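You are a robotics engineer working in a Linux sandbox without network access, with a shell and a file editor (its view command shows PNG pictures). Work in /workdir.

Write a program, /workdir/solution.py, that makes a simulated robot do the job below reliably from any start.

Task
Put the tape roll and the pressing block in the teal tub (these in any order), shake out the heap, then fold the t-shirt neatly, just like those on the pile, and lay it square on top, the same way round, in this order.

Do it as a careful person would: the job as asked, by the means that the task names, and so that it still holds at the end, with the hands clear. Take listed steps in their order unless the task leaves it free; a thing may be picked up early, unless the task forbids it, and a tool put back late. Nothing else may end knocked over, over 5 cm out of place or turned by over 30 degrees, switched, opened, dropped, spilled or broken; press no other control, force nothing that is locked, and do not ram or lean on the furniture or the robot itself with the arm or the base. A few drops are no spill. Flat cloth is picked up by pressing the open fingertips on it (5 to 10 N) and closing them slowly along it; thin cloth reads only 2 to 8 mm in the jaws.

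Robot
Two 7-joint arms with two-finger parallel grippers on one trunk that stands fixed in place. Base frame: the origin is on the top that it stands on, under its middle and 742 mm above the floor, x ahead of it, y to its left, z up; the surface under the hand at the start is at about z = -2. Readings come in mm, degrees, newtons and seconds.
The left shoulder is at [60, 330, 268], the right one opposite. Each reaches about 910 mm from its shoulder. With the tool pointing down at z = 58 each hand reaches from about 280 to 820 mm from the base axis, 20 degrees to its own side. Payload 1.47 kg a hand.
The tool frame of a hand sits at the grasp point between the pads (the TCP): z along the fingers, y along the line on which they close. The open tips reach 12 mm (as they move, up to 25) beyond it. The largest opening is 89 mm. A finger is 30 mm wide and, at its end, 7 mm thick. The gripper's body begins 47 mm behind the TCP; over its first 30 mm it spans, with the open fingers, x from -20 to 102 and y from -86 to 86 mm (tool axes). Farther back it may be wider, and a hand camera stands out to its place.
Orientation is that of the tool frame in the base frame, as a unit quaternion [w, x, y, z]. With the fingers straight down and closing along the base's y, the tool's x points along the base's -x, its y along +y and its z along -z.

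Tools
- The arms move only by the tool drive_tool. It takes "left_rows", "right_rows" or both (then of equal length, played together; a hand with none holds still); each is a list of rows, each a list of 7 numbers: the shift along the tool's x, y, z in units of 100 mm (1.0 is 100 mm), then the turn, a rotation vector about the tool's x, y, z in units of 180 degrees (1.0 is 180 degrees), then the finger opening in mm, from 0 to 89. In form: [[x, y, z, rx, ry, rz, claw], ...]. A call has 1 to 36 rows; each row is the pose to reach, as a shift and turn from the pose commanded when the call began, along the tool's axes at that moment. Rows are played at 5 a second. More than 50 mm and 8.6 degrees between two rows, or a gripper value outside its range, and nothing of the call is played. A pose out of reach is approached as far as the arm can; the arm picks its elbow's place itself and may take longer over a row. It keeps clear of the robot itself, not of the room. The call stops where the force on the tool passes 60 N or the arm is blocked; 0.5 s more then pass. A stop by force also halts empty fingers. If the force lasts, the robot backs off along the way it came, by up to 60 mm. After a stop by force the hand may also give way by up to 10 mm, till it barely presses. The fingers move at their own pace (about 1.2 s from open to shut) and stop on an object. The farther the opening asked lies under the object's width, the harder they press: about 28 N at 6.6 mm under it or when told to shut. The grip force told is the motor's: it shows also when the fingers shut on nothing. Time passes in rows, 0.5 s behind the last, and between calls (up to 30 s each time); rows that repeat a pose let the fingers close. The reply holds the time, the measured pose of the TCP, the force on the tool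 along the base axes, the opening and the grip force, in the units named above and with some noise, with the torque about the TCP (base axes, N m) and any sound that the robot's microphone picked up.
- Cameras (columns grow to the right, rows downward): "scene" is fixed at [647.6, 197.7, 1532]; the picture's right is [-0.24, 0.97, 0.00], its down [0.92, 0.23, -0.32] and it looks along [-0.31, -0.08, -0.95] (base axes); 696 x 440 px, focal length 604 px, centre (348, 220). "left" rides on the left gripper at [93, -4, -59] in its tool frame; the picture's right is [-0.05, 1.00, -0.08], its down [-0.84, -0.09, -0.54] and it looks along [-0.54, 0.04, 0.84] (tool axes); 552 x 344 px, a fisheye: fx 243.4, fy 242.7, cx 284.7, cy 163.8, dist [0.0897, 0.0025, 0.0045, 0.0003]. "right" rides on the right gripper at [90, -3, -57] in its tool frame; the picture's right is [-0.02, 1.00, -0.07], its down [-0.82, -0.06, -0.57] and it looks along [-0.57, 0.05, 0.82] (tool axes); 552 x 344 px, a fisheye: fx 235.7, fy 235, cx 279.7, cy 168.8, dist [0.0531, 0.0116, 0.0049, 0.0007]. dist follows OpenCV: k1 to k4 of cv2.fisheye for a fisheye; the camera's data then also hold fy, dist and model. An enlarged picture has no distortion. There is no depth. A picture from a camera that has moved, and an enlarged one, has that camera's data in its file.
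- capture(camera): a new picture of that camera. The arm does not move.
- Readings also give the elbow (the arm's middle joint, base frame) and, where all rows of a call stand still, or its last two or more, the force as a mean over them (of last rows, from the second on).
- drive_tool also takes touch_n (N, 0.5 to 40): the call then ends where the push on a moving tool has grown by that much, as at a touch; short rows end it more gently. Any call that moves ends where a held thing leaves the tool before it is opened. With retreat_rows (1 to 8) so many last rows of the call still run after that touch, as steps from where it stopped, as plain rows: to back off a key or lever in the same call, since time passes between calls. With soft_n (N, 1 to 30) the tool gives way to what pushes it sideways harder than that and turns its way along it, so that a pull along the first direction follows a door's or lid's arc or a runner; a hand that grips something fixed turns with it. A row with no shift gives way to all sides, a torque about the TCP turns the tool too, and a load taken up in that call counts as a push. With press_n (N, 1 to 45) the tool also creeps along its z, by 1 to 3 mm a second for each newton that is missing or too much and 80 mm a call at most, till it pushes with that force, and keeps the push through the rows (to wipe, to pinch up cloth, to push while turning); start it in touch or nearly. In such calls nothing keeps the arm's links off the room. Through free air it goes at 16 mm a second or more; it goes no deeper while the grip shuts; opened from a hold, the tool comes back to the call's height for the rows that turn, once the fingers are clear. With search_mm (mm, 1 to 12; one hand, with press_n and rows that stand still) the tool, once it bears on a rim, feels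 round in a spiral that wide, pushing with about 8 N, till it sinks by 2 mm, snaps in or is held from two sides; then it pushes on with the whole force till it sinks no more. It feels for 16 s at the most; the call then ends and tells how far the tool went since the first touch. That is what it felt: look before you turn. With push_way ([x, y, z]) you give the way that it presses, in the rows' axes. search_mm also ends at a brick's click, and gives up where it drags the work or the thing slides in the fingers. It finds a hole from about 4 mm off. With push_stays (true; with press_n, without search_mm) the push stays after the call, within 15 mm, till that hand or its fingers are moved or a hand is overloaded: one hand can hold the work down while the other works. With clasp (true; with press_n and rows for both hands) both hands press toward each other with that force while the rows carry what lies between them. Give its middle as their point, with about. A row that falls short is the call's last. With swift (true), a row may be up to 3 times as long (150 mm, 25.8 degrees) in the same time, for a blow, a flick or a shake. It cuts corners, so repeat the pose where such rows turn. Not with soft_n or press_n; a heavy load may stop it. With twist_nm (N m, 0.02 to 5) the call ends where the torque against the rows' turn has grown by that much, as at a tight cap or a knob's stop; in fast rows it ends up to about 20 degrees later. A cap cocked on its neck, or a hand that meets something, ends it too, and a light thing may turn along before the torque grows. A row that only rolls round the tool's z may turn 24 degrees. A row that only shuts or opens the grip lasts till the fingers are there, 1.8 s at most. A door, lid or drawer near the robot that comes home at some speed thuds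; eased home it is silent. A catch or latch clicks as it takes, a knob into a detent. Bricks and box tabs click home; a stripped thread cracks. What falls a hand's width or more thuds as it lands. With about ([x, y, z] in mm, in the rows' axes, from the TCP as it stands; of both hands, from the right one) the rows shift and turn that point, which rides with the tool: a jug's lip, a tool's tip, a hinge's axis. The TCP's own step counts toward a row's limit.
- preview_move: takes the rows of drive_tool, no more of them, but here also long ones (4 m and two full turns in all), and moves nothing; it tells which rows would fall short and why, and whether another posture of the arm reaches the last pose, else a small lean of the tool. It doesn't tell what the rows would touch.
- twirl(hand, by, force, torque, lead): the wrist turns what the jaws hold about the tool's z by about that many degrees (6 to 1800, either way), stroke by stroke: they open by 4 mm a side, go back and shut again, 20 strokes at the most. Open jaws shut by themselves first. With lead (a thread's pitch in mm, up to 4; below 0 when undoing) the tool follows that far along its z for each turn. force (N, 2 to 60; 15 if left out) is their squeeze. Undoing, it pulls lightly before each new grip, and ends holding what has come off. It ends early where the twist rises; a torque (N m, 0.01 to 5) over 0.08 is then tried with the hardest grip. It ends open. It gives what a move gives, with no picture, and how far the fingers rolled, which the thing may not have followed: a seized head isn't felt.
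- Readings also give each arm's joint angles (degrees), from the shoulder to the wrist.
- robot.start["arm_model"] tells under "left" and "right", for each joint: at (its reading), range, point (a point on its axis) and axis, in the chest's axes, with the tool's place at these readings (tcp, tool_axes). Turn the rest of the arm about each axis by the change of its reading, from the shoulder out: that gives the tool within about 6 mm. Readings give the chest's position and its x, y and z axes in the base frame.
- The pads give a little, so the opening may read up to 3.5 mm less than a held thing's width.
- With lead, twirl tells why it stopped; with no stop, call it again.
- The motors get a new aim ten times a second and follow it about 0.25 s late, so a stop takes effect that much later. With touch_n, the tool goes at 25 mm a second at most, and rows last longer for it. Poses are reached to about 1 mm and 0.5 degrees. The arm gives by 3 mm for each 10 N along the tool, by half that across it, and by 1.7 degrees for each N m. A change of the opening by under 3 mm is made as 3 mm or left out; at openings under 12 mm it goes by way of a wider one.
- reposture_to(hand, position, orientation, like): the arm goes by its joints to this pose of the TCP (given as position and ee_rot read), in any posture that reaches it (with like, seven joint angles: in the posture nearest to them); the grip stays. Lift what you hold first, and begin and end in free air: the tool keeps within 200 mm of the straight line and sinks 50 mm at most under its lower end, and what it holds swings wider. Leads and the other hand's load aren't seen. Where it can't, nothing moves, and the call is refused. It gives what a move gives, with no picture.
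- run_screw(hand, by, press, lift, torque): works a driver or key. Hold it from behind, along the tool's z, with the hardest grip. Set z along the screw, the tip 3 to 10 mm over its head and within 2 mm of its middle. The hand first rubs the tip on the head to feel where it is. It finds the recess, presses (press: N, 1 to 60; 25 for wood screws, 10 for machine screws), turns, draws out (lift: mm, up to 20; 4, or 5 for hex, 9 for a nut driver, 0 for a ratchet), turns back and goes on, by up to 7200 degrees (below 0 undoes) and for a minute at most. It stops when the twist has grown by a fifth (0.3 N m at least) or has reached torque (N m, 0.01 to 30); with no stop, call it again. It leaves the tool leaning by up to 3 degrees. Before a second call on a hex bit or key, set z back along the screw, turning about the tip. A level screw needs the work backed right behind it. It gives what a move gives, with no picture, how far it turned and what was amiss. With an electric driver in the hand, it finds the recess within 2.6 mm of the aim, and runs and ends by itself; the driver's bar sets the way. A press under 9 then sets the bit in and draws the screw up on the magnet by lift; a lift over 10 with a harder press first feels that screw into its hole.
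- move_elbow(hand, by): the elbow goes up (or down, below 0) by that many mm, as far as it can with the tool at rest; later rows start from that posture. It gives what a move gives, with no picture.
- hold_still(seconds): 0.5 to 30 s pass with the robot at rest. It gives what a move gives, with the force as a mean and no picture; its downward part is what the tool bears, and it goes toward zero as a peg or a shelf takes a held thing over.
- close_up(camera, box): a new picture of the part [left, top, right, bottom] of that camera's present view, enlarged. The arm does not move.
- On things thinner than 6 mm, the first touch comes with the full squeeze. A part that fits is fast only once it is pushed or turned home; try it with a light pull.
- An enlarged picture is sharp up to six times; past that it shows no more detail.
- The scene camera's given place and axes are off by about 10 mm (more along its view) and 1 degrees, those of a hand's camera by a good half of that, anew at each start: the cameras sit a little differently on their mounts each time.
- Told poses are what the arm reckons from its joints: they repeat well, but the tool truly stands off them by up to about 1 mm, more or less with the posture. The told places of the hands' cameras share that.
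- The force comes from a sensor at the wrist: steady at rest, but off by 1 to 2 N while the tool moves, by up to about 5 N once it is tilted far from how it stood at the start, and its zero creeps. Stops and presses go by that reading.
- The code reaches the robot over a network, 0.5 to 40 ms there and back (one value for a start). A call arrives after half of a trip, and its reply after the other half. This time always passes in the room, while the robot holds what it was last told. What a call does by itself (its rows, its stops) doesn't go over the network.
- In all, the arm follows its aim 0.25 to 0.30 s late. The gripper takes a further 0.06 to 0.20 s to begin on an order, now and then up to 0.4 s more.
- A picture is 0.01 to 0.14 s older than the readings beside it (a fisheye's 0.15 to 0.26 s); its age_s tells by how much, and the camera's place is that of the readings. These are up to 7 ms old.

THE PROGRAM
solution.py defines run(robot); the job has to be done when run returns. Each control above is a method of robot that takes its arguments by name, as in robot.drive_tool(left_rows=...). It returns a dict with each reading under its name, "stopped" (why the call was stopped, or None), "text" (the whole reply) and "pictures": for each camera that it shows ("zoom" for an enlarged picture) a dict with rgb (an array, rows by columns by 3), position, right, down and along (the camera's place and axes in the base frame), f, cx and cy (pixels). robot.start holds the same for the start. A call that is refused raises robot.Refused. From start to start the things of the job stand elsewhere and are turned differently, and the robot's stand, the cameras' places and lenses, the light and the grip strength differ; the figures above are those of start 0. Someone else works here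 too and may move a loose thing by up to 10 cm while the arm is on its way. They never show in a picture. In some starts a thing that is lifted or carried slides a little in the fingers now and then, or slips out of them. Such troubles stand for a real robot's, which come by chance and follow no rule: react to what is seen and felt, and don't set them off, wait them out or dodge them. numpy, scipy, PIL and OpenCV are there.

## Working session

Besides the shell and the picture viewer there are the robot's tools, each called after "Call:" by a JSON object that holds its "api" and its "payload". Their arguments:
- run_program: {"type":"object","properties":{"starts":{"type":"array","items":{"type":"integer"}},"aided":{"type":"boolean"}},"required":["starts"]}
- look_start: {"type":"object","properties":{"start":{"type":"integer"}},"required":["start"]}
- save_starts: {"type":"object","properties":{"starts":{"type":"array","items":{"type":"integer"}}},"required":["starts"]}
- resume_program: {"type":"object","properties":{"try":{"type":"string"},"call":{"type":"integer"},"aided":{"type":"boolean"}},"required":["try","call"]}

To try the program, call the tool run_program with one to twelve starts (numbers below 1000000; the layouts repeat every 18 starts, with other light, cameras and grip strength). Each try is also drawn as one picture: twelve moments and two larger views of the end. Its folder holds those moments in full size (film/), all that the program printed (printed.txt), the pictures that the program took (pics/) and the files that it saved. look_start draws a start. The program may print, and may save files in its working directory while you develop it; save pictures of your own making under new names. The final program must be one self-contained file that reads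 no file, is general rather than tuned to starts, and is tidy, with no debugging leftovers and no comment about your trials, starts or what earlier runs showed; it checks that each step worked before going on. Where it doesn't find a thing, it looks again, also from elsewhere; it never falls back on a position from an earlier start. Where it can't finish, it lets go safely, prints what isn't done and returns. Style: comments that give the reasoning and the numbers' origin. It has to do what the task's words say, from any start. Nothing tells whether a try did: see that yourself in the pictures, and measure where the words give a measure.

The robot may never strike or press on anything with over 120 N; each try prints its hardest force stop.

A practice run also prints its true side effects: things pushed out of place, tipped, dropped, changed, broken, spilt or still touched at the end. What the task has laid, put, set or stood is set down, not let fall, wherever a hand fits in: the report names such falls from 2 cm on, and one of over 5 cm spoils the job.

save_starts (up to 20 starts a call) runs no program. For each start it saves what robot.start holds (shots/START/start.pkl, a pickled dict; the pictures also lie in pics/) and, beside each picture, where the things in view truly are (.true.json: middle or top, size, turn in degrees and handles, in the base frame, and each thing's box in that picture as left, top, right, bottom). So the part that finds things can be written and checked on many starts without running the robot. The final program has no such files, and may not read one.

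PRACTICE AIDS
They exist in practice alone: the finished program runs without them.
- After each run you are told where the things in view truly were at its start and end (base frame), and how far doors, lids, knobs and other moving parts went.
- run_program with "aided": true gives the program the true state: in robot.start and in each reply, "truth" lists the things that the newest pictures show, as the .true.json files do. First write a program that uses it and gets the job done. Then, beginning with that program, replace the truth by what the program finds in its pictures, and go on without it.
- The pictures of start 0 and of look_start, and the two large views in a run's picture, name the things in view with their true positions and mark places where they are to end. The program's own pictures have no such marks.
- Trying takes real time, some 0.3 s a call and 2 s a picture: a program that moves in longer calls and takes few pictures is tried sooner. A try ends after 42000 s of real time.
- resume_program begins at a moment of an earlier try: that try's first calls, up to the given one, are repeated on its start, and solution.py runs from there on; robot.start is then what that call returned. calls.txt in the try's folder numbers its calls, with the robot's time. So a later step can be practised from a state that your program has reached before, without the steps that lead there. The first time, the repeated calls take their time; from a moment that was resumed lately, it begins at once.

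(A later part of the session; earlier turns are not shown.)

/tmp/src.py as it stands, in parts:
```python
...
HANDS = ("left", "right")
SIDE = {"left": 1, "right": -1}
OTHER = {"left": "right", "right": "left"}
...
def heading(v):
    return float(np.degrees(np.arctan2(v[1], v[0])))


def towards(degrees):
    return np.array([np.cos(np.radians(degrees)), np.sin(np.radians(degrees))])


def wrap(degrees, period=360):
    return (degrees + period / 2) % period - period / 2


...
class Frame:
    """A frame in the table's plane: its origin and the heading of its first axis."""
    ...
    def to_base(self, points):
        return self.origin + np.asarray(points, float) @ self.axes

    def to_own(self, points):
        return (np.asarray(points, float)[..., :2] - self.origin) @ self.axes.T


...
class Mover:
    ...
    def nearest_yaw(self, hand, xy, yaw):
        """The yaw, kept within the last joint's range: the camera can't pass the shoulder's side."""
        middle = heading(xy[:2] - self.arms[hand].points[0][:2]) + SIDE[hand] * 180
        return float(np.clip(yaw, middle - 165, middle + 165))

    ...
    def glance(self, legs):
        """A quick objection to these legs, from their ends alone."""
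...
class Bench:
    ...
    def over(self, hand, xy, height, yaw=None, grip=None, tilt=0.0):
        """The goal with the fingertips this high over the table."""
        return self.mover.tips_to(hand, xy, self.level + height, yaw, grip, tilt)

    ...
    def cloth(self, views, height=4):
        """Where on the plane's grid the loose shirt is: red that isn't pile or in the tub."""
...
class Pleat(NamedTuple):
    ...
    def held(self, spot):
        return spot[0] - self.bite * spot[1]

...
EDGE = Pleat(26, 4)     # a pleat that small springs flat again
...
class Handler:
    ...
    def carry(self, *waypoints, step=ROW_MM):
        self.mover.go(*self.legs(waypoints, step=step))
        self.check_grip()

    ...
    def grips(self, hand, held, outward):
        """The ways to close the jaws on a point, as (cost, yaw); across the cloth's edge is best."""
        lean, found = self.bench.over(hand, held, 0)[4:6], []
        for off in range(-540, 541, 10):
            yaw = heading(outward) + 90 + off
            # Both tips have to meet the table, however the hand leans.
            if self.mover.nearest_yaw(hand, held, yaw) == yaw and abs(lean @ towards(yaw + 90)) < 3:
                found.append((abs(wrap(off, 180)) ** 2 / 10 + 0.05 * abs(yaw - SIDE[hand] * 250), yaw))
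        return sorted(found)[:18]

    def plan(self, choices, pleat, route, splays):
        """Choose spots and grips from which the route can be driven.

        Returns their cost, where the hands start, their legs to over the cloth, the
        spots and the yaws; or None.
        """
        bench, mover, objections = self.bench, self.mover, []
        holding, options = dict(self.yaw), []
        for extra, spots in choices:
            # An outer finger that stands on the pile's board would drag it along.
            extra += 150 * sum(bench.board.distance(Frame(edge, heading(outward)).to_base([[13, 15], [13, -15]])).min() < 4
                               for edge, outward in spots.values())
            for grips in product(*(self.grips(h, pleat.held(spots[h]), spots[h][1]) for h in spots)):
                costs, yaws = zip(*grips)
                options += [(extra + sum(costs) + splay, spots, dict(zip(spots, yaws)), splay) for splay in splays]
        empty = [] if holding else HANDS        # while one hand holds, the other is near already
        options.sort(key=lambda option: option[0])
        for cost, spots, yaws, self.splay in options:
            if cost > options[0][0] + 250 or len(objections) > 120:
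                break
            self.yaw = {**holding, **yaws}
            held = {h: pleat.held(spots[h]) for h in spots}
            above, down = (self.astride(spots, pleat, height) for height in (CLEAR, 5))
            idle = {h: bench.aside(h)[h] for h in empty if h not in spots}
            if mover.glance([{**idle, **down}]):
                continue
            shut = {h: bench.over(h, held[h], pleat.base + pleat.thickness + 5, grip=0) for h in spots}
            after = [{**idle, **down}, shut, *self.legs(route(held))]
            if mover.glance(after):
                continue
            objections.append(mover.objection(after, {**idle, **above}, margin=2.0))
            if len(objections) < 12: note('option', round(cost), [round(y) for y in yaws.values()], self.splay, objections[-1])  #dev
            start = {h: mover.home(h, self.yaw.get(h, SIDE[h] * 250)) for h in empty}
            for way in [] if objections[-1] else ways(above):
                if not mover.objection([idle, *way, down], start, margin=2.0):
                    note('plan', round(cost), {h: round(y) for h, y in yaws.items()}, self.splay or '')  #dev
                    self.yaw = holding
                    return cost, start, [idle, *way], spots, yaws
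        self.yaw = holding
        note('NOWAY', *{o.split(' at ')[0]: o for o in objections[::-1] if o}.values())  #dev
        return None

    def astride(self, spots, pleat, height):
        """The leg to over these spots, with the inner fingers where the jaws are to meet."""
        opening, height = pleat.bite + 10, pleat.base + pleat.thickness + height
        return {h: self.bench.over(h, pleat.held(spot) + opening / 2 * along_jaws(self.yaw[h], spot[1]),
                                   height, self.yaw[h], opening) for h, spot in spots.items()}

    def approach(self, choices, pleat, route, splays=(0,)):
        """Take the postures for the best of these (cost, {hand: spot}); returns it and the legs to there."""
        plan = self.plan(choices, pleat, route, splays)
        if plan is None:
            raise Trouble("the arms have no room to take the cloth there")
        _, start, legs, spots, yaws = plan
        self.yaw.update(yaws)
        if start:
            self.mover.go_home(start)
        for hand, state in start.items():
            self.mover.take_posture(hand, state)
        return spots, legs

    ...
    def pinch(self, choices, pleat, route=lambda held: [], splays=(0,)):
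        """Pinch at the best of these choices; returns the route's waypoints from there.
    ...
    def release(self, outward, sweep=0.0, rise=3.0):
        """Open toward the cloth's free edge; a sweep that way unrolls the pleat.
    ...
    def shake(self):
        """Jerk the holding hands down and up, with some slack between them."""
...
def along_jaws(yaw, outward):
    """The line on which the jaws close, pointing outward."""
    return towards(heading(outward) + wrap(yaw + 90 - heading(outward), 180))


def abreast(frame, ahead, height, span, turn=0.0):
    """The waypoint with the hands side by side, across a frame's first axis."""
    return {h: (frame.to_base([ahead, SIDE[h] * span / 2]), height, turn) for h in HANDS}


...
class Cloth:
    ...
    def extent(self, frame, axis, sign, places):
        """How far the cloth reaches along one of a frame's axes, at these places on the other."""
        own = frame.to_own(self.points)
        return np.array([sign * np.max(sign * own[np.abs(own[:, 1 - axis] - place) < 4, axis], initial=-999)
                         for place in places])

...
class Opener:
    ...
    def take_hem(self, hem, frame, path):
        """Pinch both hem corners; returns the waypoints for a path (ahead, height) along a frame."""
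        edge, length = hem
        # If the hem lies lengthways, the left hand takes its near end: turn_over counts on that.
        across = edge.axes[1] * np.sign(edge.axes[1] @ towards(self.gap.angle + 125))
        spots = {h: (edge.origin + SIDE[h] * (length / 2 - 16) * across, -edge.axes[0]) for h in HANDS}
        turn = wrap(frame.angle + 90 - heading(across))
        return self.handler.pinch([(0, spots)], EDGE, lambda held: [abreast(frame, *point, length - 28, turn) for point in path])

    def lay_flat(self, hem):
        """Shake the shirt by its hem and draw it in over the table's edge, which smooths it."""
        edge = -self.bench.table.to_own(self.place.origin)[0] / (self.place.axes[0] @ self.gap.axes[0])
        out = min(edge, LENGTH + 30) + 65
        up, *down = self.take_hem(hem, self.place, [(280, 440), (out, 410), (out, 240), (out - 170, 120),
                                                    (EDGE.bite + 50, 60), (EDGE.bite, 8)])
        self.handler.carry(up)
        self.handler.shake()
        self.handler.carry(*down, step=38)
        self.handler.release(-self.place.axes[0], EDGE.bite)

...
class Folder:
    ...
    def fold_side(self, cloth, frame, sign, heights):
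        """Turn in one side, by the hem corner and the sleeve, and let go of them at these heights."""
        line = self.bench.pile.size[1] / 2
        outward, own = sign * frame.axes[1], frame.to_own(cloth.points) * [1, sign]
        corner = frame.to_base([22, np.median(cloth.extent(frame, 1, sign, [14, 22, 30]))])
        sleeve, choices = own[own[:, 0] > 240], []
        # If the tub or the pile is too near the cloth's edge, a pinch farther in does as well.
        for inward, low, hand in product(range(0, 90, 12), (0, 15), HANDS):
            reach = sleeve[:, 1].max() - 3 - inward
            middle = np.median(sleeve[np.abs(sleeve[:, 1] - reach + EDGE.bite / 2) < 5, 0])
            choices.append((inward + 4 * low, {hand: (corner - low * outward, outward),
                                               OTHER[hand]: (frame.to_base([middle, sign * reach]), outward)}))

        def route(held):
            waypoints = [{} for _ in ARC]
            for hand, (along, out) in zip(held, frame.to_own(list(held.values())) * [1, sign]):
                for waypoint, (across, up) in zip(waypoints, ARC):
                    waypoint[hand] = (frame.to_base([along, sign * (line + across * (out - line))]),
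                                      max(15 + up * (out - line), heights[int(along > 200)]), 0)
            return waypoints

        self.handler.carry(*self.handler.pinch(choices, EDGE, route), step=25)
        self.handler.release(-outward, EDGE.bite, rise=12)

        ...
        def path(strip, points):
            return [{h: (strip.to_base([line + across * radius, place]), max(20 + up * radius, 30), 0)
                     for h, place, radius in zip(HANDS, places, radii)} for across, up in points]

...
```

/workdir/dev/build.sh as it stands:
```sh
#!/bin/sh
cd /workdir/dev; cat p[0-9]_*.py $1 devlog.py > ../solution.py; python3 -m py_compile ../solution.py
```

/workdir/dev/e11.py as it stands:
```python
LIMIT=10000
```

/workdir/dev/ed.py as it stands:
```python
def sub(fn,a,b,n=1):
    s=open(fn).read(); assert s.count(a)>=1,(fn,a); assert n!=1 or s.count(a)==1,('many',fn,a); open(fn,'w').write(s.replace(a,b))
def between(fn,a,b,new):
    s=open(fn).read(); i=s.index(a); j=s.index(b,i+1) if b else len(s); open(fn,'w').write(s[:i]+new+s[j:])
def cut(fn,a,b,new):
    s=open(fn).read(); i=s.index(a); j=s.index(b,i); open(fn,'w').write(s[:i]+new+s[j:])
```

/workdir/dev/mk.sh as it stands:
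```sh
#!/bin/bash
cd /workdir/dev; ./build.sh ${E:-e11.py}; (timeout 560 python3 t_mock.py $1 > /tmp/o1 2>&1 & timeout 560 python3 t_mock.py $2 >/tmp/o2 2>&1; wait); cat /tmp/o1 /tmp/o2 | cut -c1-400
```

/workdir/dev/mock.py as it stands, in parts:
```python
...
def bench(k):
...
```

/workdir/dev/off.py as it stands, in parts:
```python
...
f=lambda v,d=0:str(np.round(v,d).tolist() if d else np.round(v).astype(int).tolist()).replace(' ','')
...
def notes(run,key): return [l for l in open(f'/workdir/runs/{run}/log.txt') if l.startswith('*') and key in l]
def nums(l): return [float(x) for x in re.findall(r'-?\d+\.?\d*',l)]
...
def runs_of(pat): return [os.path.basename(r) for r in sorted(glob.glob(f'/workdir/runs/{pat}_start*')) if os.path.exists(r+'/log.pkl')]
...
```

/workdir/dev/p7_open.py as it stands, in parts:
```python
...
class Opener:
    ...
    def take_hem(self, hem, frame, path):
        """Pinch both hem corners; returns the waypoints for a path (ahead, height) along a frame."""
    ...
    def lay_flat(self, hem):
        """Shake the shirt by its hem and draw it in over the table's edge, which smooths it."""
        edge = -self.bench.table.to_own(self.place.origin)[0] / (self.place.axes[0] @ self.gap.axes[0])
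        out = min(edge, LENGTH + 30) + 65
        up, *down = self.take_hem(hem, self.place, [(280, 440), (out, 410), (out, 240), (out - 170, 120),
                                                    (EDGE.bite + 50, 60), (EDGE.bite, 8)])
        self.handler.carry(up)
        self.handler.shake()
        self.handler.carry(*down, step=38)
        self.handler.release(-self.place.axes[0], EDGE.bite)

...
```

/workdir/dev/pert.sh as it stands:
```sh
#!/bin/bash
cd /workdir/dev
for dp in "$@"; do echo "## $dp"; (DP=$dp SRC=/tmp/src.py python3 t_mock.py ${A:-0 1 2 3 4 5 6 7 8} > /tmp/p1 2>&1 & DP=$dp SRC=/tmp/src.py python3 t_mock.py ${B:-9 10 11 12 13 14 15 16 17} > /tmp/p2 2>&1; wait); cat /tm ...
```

```bash
cd /workdir/dev; ./build.sh e11.py; cp ../solution.py /tmp/src.py; cat t_mock.py; time A="0 2 5" B="10 11 16" ONLY="over sides" ./pert.sh -10,0,0 -10,12,-4 -10,-12,4
```

```text
import mock
from mock import *
import traceback
RealCloth=Cloth
def poly_cloth(b,P):
    own=(b.table.to_own(P)-[-570,-560])/2; m=np.zeros(b.plane.shape[:2],np.uint8); cv2.fillPoly(m,[own[:,::-1].round().astype(np.int32)],1)
    b.cloth=lambda *a:m>0
    return RealCloth(b,None)
def circle(c,r): return c+r*towards(np.arange(0,360,20)).T
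def rect(F,x0,x1,w): return F.to_base([[x0,w/2],[x1,w/2],[x1,-w/2],[x0,-w/2]])
ONLY=os.environ.get('ONLY')
for k in map(int,sys.argv[1:]):
    t0=time.time(); NOTES.clear(); b=bench(k); hd=Handler(b); op=Opener(b,hd); fo=Folder(b,hd); rng=np.random.default_rng(k); Q=[]
    mock.Cloth=lambda *a:poly_cloth(b,Q.pop(0))
    G,P,O=op.gap,op.place,shirt_outline(); dp=np.array(eval(os.environ.get('DP','0,0,0')),float); P=Frame(P.origin+dp[:2],P.angle+dp[2])
    def step(name,fn):
        if ONLY and name not in ONLY: return
        try: b.overview(); fn()
        except Trouble as e:
            print('  TROUBLE',name,(NOTES[-1] if 'NOWAY' in NOTES[-1] else str(e)).replace(' too close at','').replace(', ',',').replace('(','').replace(')','').replace('array','').replace('.','').replace('  ',' '),*[f.name for f in traceback.extract_tb(e.__traceback__)][3:])
            if os.environ.get('OPT'): print(*[n.replace('array','').replace('.','').replace(' ','') for n in NOTES if n.startswith('option')][:],sep='\n')
            try: op.put_down()
            except Trouble as e: print('  PUT DOWN',e)
    Q[:]=[circle(G.to_base([-150,0])+rng.normal(0,20,2),50),circle(G.to_base([-110,0])+rng.normal(0,10,2),50)]+[circle(G.to_base([-100,80*(-1)**k]),50)]*2+[rect(G,-250,-40,312)]
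    hd.stretch0=hd.stretch
    step('shake',lambda:op.shake_out(poly_cloth(b,circle(b.table.to_base([-260,-50]),110))))
    step('flat',lambda:op.lay_flat(poly_cloth(b,G.to_base([[-40,156],[-40,-156],[-200,-156],[-300,0],[-200,156]])).hem()))
    step('over',lambda:op.turn_over(poly_cloth(b,P.to_base(O)).hem()))
    A=Frame(G.to_base([-190,0]),G.angle-90); e=max(-130,70-op.gap_width/2)-26
    step('again',lambda:op.lay_flat((Frame(A.to_base([e,0]),A.angle),312)))
    Q[:]=[P.to_base(O),P.to_base(np.minimum(O,[999,88])),P.to_base(np.clip(O,[0,-88],[999,88]))]
    step('sides',lambda:fo.fold_sides(P))
    over=b.table.to_own(P.to_base([[430,75],[430,-75]]))[:,0].max()
    Q[:]=[P.to_base(np.clip(O,[0,-92],[999,92])),*[P.to_base(np.clip(O,[0,-92],[415-over,92]))]*int(over>8),rect(Frame(P.to_base([220-P.origin[0],8]),P.angle),0,210,184)]
    step('cross',lambda:fo.fold_across(P))
    P=Frame(P.to_base([np.clip(232-P.origin[0],0,130),0]),P.angle); b.pile=Box(b.pile.origin,float(os.environ.get('H',b.pile.angle)),b.pile.size,46)
    W=float(os.environ.get('W',178)); sl=hd.slide; G2=[]
    hd.slide=lambda a,g,p:(G2.append(g),sl(a,g,p)); fo.see_packet=lambda a:(b.overview(),(G2[-1],''))[1]
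    step('stack',lambda:fo.stack(Box(P.to_base([105,0]),P.angle,(210,W),0)))
    mock.Cloth.seen=lambda *a:None; fo.thickness=lambda v:np.array([30.])
    step('back',lambda:(fo.take_back(),op.put_down()))
    ob=[n for n in NOTES if n.startswith('obj')]
    print(k,f'cpu {time.time()-t0:.0f} t {b.robot.t:.0f} cloth {b.robot.tc:.0f}',op.place.origin,P.angle,len(ob),' '.join(n[5:].split(' [')[0].replace("'left': ",'').replace("'right': ",'').replace(' ','') for n in NOTES if n.startswith('plan')),flush=True)
## -10,0,0
5  over NOWAY take_hem pinch approach;
11  over NOWAY take_hem pinch approach;
16  over NOWAY arms [[194, 97,112, 74],[ 142,-128, 112,-116]] ta;
## -10,12,-4
0  over NOWAY take_hem pinch approach; sides NOWAY post [[ 88,-106, 51, 164],[ 356,-228, 84,-196]] ;
2  over NOWAY arms [[171,105, 87, 78],[ 134,-130, 87,-112]] tak;
5  over NOWAY take_hem pinch approach; sides NOWAY post [[ 85,-101, 48, 160],[ 349,-213, 80,-200]] ;
11  sides NOWAY post [[ 85,-101, 48, 160],[ 344,-215, 87,-210]] ;
## -10,-12,4
10  sides NOWAY fold_side pinch approach;
real	1m19.871s
user	1m58.270s
sys	0m0.388s
```

```bash
cd /workdir/dev; python3 - <<'E'
from off import *
# where the hem really landed against the place
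for run in runs_of('016')+runs_of('017'):
    g=notes(run,' gap ')
    if not g: continue
    g=nums(g[0]); P=Frame(g[5:7],g[7]); o=[]
    for l in notes(run,' spread '):
        n=nums(l)
        if abs(wrap(n[3]-P.angle))<20 and np.linalg.norm(P.to_own(n[1:3]))<45: o.append(f([*P.to_own(n[1:3]),n[3]-P.angle]))
    print(int(run[9:])%18,f(g[5:8]),*o,end=' | ')
E
```

```text
0 [110,0,-12] [-4,3,-1] [-18,1,2] [-9,0,-1] [-5,5,1] | 1 [150,10,-16] [-9,3,2] [-7,-6,4] | 2 [110,-10,4] [6,-2,0] [-1,-3,4] | 5 [120,-10,-16] [-8,0,-1] [-6,-3,-1] | 6 [160,10,-16] [18,-4,2] [-2,0,0] | 8 [150,-10,-8] [1,1,0] [0,0,1] | 9 [120,0,0] [-2,-2,1] [3,1,1] | 10 [110,-30,-8] [-2,8,-4] [-6,-3,-1] | 12 [150,-10,0] [-7,0,0] [-1,7,0] | 13 [150,-10,0] [-4,4,-1] [-2,5,0] | 14 [110,-10,-4] [1,2,1] [-1,1,0] [-9,-3,2] [-9,-3,2] [-9,-3,2] [-10,-4,2] | 
```

```bash
cd /workdir/dev; python3 - <<'E'
from ed import *
sub('p6_cloth.py','''            if mover.glance([{**idle, **down}]):
                continue
''','''            if mover.glance([{**idle, **down}]):
                gl.append('G1 '+mover.glance([{**idle, **down}]))  #dev
                continue
''')
sub('p6_cloth.py','''            if mover.glance(after):
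                continue
''','''            if mover.glance(after):
                gl.append('G2 '+mover.glance(after))  #dev
                continue
''')
sub('p6_cloth.py','''        holding, options = dict(self.yaw), []
''','''        holding, options = dict(self.yaw), []
        gl = []  #dev
''')
sub('p6_cloth.py','for o in objections[::-1] if o}','for o in (gl + objections)[::-1] if o}')
E
./build.sh e11.py; cp ../solution.py /tmp/src.py; export SRC=/tmp/src.py; (DP=-10,12,-4 ONLY="over sides" python3 t_mock.py 0 5 11 & DP=-10,-12,4 ONLY="sides" python3 t_mock.py 10; DP=-10,0,0 ONLY="over" python3 t_mock.py 5 11; wait) | grep TROUBLE | cut -c1-330
```

```text
  TROUBLE over NOWAY G1 post's foot [[147,133, 30,274],[ 68,-124, 30, -96]] G1 post's plate [[147,133, 30,274],[ 69,-121, 30,-106]] take_hem pinch approach
  TROUBLE sides NOWAY post [[ 88,-106, 51, 164],[ 356,-228, 84,-196]] G2 post [[100,-66, 53,-16],[ 392,-105, 89,-196]] G2 post's plate [[100,-66, 53,174],[ 392,-105, 89,-196]] G2 post's foot [[ 89,-105, 30, -26],[ 344,-269, 30,-196]] G1 tub [[ 80,-137, 30, 164],[ 341,-299, 30,-196]] G1 a wrist can't turn that far fold_side pinch
  TROUBLE sides NOWAY G1 tub [[ 111,-202, 30, 176],[ 399,-306, 30,-184]] G1 a wrist can't turn that far fold_side pinch approach
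  TROUBLE over NOWAY G1 post's foot [[146,120, 30,254],[ 68,-147, 29, -86]] G1 post's plate [[146,120, 30,254],[ 69,-142, 29,-106]] take_hem pinch approach
  TROUBLE over NOWAY G1 post's plate [[146,121, 30,254],[ 69,-142, 29,-106]] take_hem pinch approach
  TROUBLE over NOWAY G1 a wrist can't turn that far G1 post's foot [[158,129, 30,250],[ 60,-130, 30,-100]] G1 post's plate [[158,129, 30,250],[ 61,-127, 30,-110]] take_hem pinch approach
  TROUBLE sides NOWAY post [[ 85,-101, 48, 160],[ 349,-213, 80,-200]] G1 tub [[ 69,-144, 30, 160],[ 319,-325, 30,-200]] G2 post's plate [[ 94,-76, 53,-20],[ 370,-154, 71,-200]] G1 a wrist can't turn that far fold_side pinch approach
  TROUBLE sides NOWAY post [[ 85,-101, 48, 160],[ 344,-215, 87,-210]] G2 post's plate [[ 94,-76, 53,-20],[ 369,-146, 77,-210]] G1 tub [[ 69,-145, 30, 160],[ 318,-324, 30,-200]] G1 a wrist can't turn that far fold_side pinch approach
```

```bash
cd /workdir/dev; python3 - <<'E'
from ed import *
# level tips
sub('p6_cloth.py','''            yaw = heading(outward) + 90 + off
            # Both tips have to meet the table, however the hand leans.
            if self.mover.nearest_yaw(hand, held, yaw) == yaw and abs(lean @ towards(yaw + 90)) < 3:
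                found.append((abs(wrap(off, 180)) ** 2 / 10 + 0.05 * abs(yaw - SIDE[hand] * 250), yaw))
''','''            yaw = heading(outward) + 90 + off
            strain = max(abs(lean @ towards(yaw + 90)) - 3, 0)     # see astride
            if self.mover.nearest_yaw(hand, held, yaw) == yaw and strain < 6:
                found.append((abs(wrap(off, 180)) ** 2 / 10 + 0.05 * abs(yaw - SIDE[hand] * 250) + 20 * strain, yaw))
''')
cut('p6_cloth.py','        """The leg to over these spots, with the inner','    def approach','''        """The leg to over these spots, with the inner fingers where the jaws are to meet.

        Both tips have to meet the table, so the hands don't lean along their jaws.
        """
        opening, height, leg = pleat.bite + 10, pleat.base + pleat.thickness + height, {}
        for hand, spot in spots.items():
            jaws = along_jaws(self.yaw[hand], spot[1])
            middle = pleat.held(spot) + opening / 2 * jaws
            lean = self.bench.over(hand, middle, height)[4:6]
            leg[hand] = self.bench.over(hand, middle, height, self.yaw[hand], opening, -(lean @ jaws) * jaws)
        return leg

''')
sub('p8_fold.py','''        corner = frame.to_base([22, np.median(cloth.extent(frame, 1, sign, [14, 22, 30]))])
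''','')
sub('p8_fold.py','''        # If the tub or the pile is too near the cloth's edge, a pinch farther in does as well.
        for inward, low, hand in product(range(0, 90, 12), (0, 15), HANDS):
''','''        # If tub, pile or post is too near the cloth's edge, a pinch farther in or up does as well.
        for inward, (up, low), hand in product(range(0, 90, 12), ((22, 0), (22, 15), (37, 0), (52, 0)), HANDS):
            corner = frame.to_base([up, np.median(cloth.extent(frame, 1, sign, [up - 8, up, up + 8])) - sign * low])
''')
sub('p8_fold.py','''            choices.append((inward + 4 * low, {hand: (corner - low * outward, outward),
                                               OTHER[hand]: (frame.to_base([middle, sign * reach]), outward)}))
''','''            spots = {hand: (corner, outward), OTHER[hand]: (frame.to_base([middle, sign * reach]), outward)}
            choices.append((inward + 4 * (low + up - 22), spots))
''')
sub('p7_open.py','''(EDGE.bite + 50, 60), (EDGE.bite, 8)])''','''(EDGE.bite + 55, 60), (EDGE.bite + 5, 8)])''')
sub('p7_open.py','''        return self.handler.pinch([(0, spots)], EDGE, lambda held: [abreast(frame, *point, length - 28, turn) for point in path])
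''','''        way = [abreast(frame, ahead, height, length - 28, turn) for ahead, height in path]
        if abs(turn) > 45:      # on straight lines, the hands would come too close in a wide turn
            halfway = Frame((edge.origin + frame.to_base([path[0][0], 0])) / 2, frame.angle - turn / 2)
            way.insert(0, abreast(halfway, 0, path[0][1] / 2, length - 28, turn / 2))
        return self.handler.pinch([(0, spots)], EDGE, lambda held: way)
''')
E
./build.sh e11.py; cp ../solution.py /tmp/src.py; time A="0 2 5" B="10 11 16" ONLY="over sides again" ./pert.sh -10,0,0 -10,12,-4 -10,-12,4;  ONLY="flat over sides again" ./mk.sh "0 1 2 3 4 5 6 7 8" "9 10 11 12 13 14 15 16 17"
```

```text
## -10,0,0
## -10,12,-4
## -10,-12,4
10  sides NOWAY G1 tub [[ 111,-202, 30, 176],[ 399,-306, 30,-184;
0 cpu 4 t 102 cloth 44 [110.   0.] -12.0 0 2{268,-272} 8{258,-102} 7{178,-182} 31{-192,168} 19{168,-192}
1 cpu 4 t 103 cloth 45 [150.  10.] -16.0 0 2{272,-268} 7{253,-107} 7{182,-178} 7{164,-196} 55{164,-196}
2 cpu 4 t 100 cloth 43 [110. -20.] 4.0 0 2{273,-267} 41{94,-96} 7{183,-177} 31{-176,184} 43{184,-176}
3 cpu 4 t 102 cloth 45 [130. -10.] -16.0 0 2{267,-273} 7{254,-106} 7{177,-183} 55{164,-196} 43{164,-196}
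4 cpu 4 t 103 cloth 46 [130. -10.] -16.0 0 2{266,-274} 7{254,-106} 7{176,-184} 7{164,-196} 31{164,-196}
5 cpu 4 t 101 cloth 44 [110. -10.] -16.0 0 2{266,-274} 7{254,-106} 7{176,-184} 67{164,-196} 55{164,-196}
6 cpu 4 t 103 cloth 45 [170. -10.] -12.0 0 2{266,-274} 8{258,-102} 7{176,-184} 31{168,-192} 43{168,-192}
7 cpu 4 t 102 cloth 44 [120. -20.] -8.0 0 2{269,-271} 10{262,-98} 7{179,-181} 91{172,-188} 31{172,-188}
8 cpu 4 t 103 cloth 45 [150. -10.] -8.0 0 2{274,-266} 12{262,-98} 7{184,-176} 43{172,-188} 52{172,-198}
9 cpu 4 t 102 cloth 43 [120.   0.] 0.0 0 2{274,-266} 20{270,-90} 7{184,-176} 55{-180,180} 40{180,-190}
10 cpu 14 t 98 cloth 42 [110. -40.] -8.0 0 2{264,-276} 18{262,-108} 7{174,-186} 127{172,-188} 118{192,-188}
11 cpu 4 t 100 cloth 44 [110. -10.] -16.0 0 2{264,-276} 7{254,-106} 7{174,-186} 55{164,-196} 52{164,-206}
12 cpu 4 t 103 cloth 45 [130. -10.] 0.0 0 2{273,-267} 19{270,-100} 7{183,-177} 43{-180,180} 31{180,-180}
13 cpu 4 t 105 cloth 46 [150. -10.] 0.0 0 2{276,-264} 19{270,-100} 7{186,-174} elbowleft elbowright 19{180,-180} 7{180,-180}
14 cpu 4 t 99 cloth 42 [110. -10.] -4.0 0 2{268,-272} 16{266,-94} 7{178,-182} 55{-184,176} 43{176,-184}
15 cpu 4 t 104 cloth 44 [140. -10.] 8.0 0 2{276,-264} 16{98,-82} 7{186,-174} elbowleft elbowright 31{-172,188} 43{188,-172}
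16 cpu 4 t 102 cloth 44 [110. -10.] 0.0 0 2{274,-266} 19{270,-100} 7{184,-176} 43{-180,180} 42{180,-170}
17 cpu 4 t 103 cloth 46 [150.   0.] -12.0 0 2{270,-270} 8{258,-102} 7{180,-180} 31{168,-192} 16{168,-202}
real	1m35.227s
user	2m23.079s
sys	0m0.554s
```

```bash
cd /workdir/dev; python3 - <<'E'
from ed import *
cut('p7_open.py','        up, *down = self.take_hem','        self.handler.release(-self.place','''        way = self.take_hem(hem, self.place, [(280, 440), (out, 410), (out, 240), (out - 170, 120),
                                              (EDGE.bite + 55, 60), (EDGE.bite + 5, 8)])
        self.handler.carry(*way[:-5])
        self.handler.shake()
        self.handler.carry(*way[-5:], step=38)
''')
E
./mk.sh "0 1 2 3 4 5 6 7 8" "9 10 11 12 13 14 15 16 17" | cut -c1-60,150-330
```

```text
0 cpu 8 t 273 cloth 144 [110.   0.] -12.0 0 3{-209} 1{273} 182} 2{258,-282} 2{258,-282} 151{278}
1 cpu 58 t 273 cloth 143 [150.  10.] -16.0 0 1{209} 1{-279} 48} 55{-29,-229} 96{-10,-190} swivel38.0 2{254,-286} 41{272,-248} 41{272,-248} 150{259}
2 cpu 8 t 269 cloth 140 [110. -20.] 4.0 0 2{191} 1{-272} 1{22{274,-266} 2{274,-266} 151{278}
3 cpu 7 t 259 cloth 141 [130. -10.] -16.0 0 3{168} 1{-278} 16} 2{254,-286} 151{271}
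4 cpu 8 t 262 cloth 144 [130. -10.] -16.0 0 0{-190} 1{276} 16} 2{254,-286} X10.0Falsebackwalltoocloseat(([254.,294.,88.,296.]),([312.,174.,88.,-244.])] 152{206}
5 cpu 14 t 265 cloth 135 [110. -10.] -16.0 0 0{-207} 1{272} ,-76}10 119{244,-76}10 119{233,-87}10 215{231,31}10 186{220,30}10 26{208,28}10 26{197,17}10 swivel-46.0 2{254,-286} 26{208,28}10 26{208,28}10 152{287}
6 cpu 8 t 258 cloth 139 [170. -10.] -12.0 0 1{210} 1{-277} 12} 2{258,-282} 152{284}
7 cpu 8 t 273 cloth 144 [120. -20.] -8.0 0 0{231} 1{-275} 1{} 2{262,-278} 2{262,-278} X10.0Falsebackwalltoocloseat(([224.,333.,89.,278.]),([240.,200.,89.,-262.])] 153{188}
8 cpu 8 t 261 cloth 143 [150. -10.] -8.0 0 2{-152} 2{281} 0{8} 2{262,-278} 152{292}
9 cpu 7 t 255 cloth 136 [120.   0.] 0.0 0 1{-170} 2{280} 2{-} 2{270,-270} X10.0Falsebackwalltoocloseat(([210.,364.,110.,283.]),([235.,232.,110.,-257.])] 153{193}
10 cpu 18 t 272 cloth 143 [110. -40.] -8.0 0 0{230} 1{-277} ,-278} 2{262,-278} 2{262,-278} 150{255}
11 cpu 8 t 264 cloth 135 [110. -10.] -16.0 0 0{-252} 1{273} 286} 2{254,-286} 2{254,-286} 151{272}
12 cpu 8 t 257 cloth 139 [130. -10.] 0.0 0 2{191} 1{-274} 1{0} 2{270,-270} X10.0Falsebackwalltoocloseat(([250.,344.,89.,295.]),([306.,222.,89.,-245.])] 152{205}
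13 cpu 8 t 258 cloth 137 [150. -10.] 0.0 0 1{-229} 1{278} 1{2{270,-270} 12{280,-270} 12{280,-270} 152{286}
14 cpu 8 t 270 cloth 142 [110. -10.] -4.0 0 3{169} 1{-277} 14} 2{266,-274} 2{266,-274} 152{286}
15 cpu 67 t 258 cloth 136 [140. -10.] 8.0 0 -1{-270} 2{292}  2{278,-262} 119{68,-252}10 119{68,-252}10 119{69,-251}10 119{71,-249}10 119{72,-248}10 119{74,-246}10 119{75,-245}10 119{68,-252}10 X10.0Falsebackwalltoocloseat(([207.,424.,109.,75
16 cpu 8 t 275 cloth 145 [110. -10.] 0.0 0 1{-170} 1{279} 1{70} 2{270,-270} 2{270,-270} 153{183}
17 cpu 7 t 255 cloth 137 [150.   0.] -12.0 0 -1{-211} 1{279}-282} 2{258,-282} 151{271}
```

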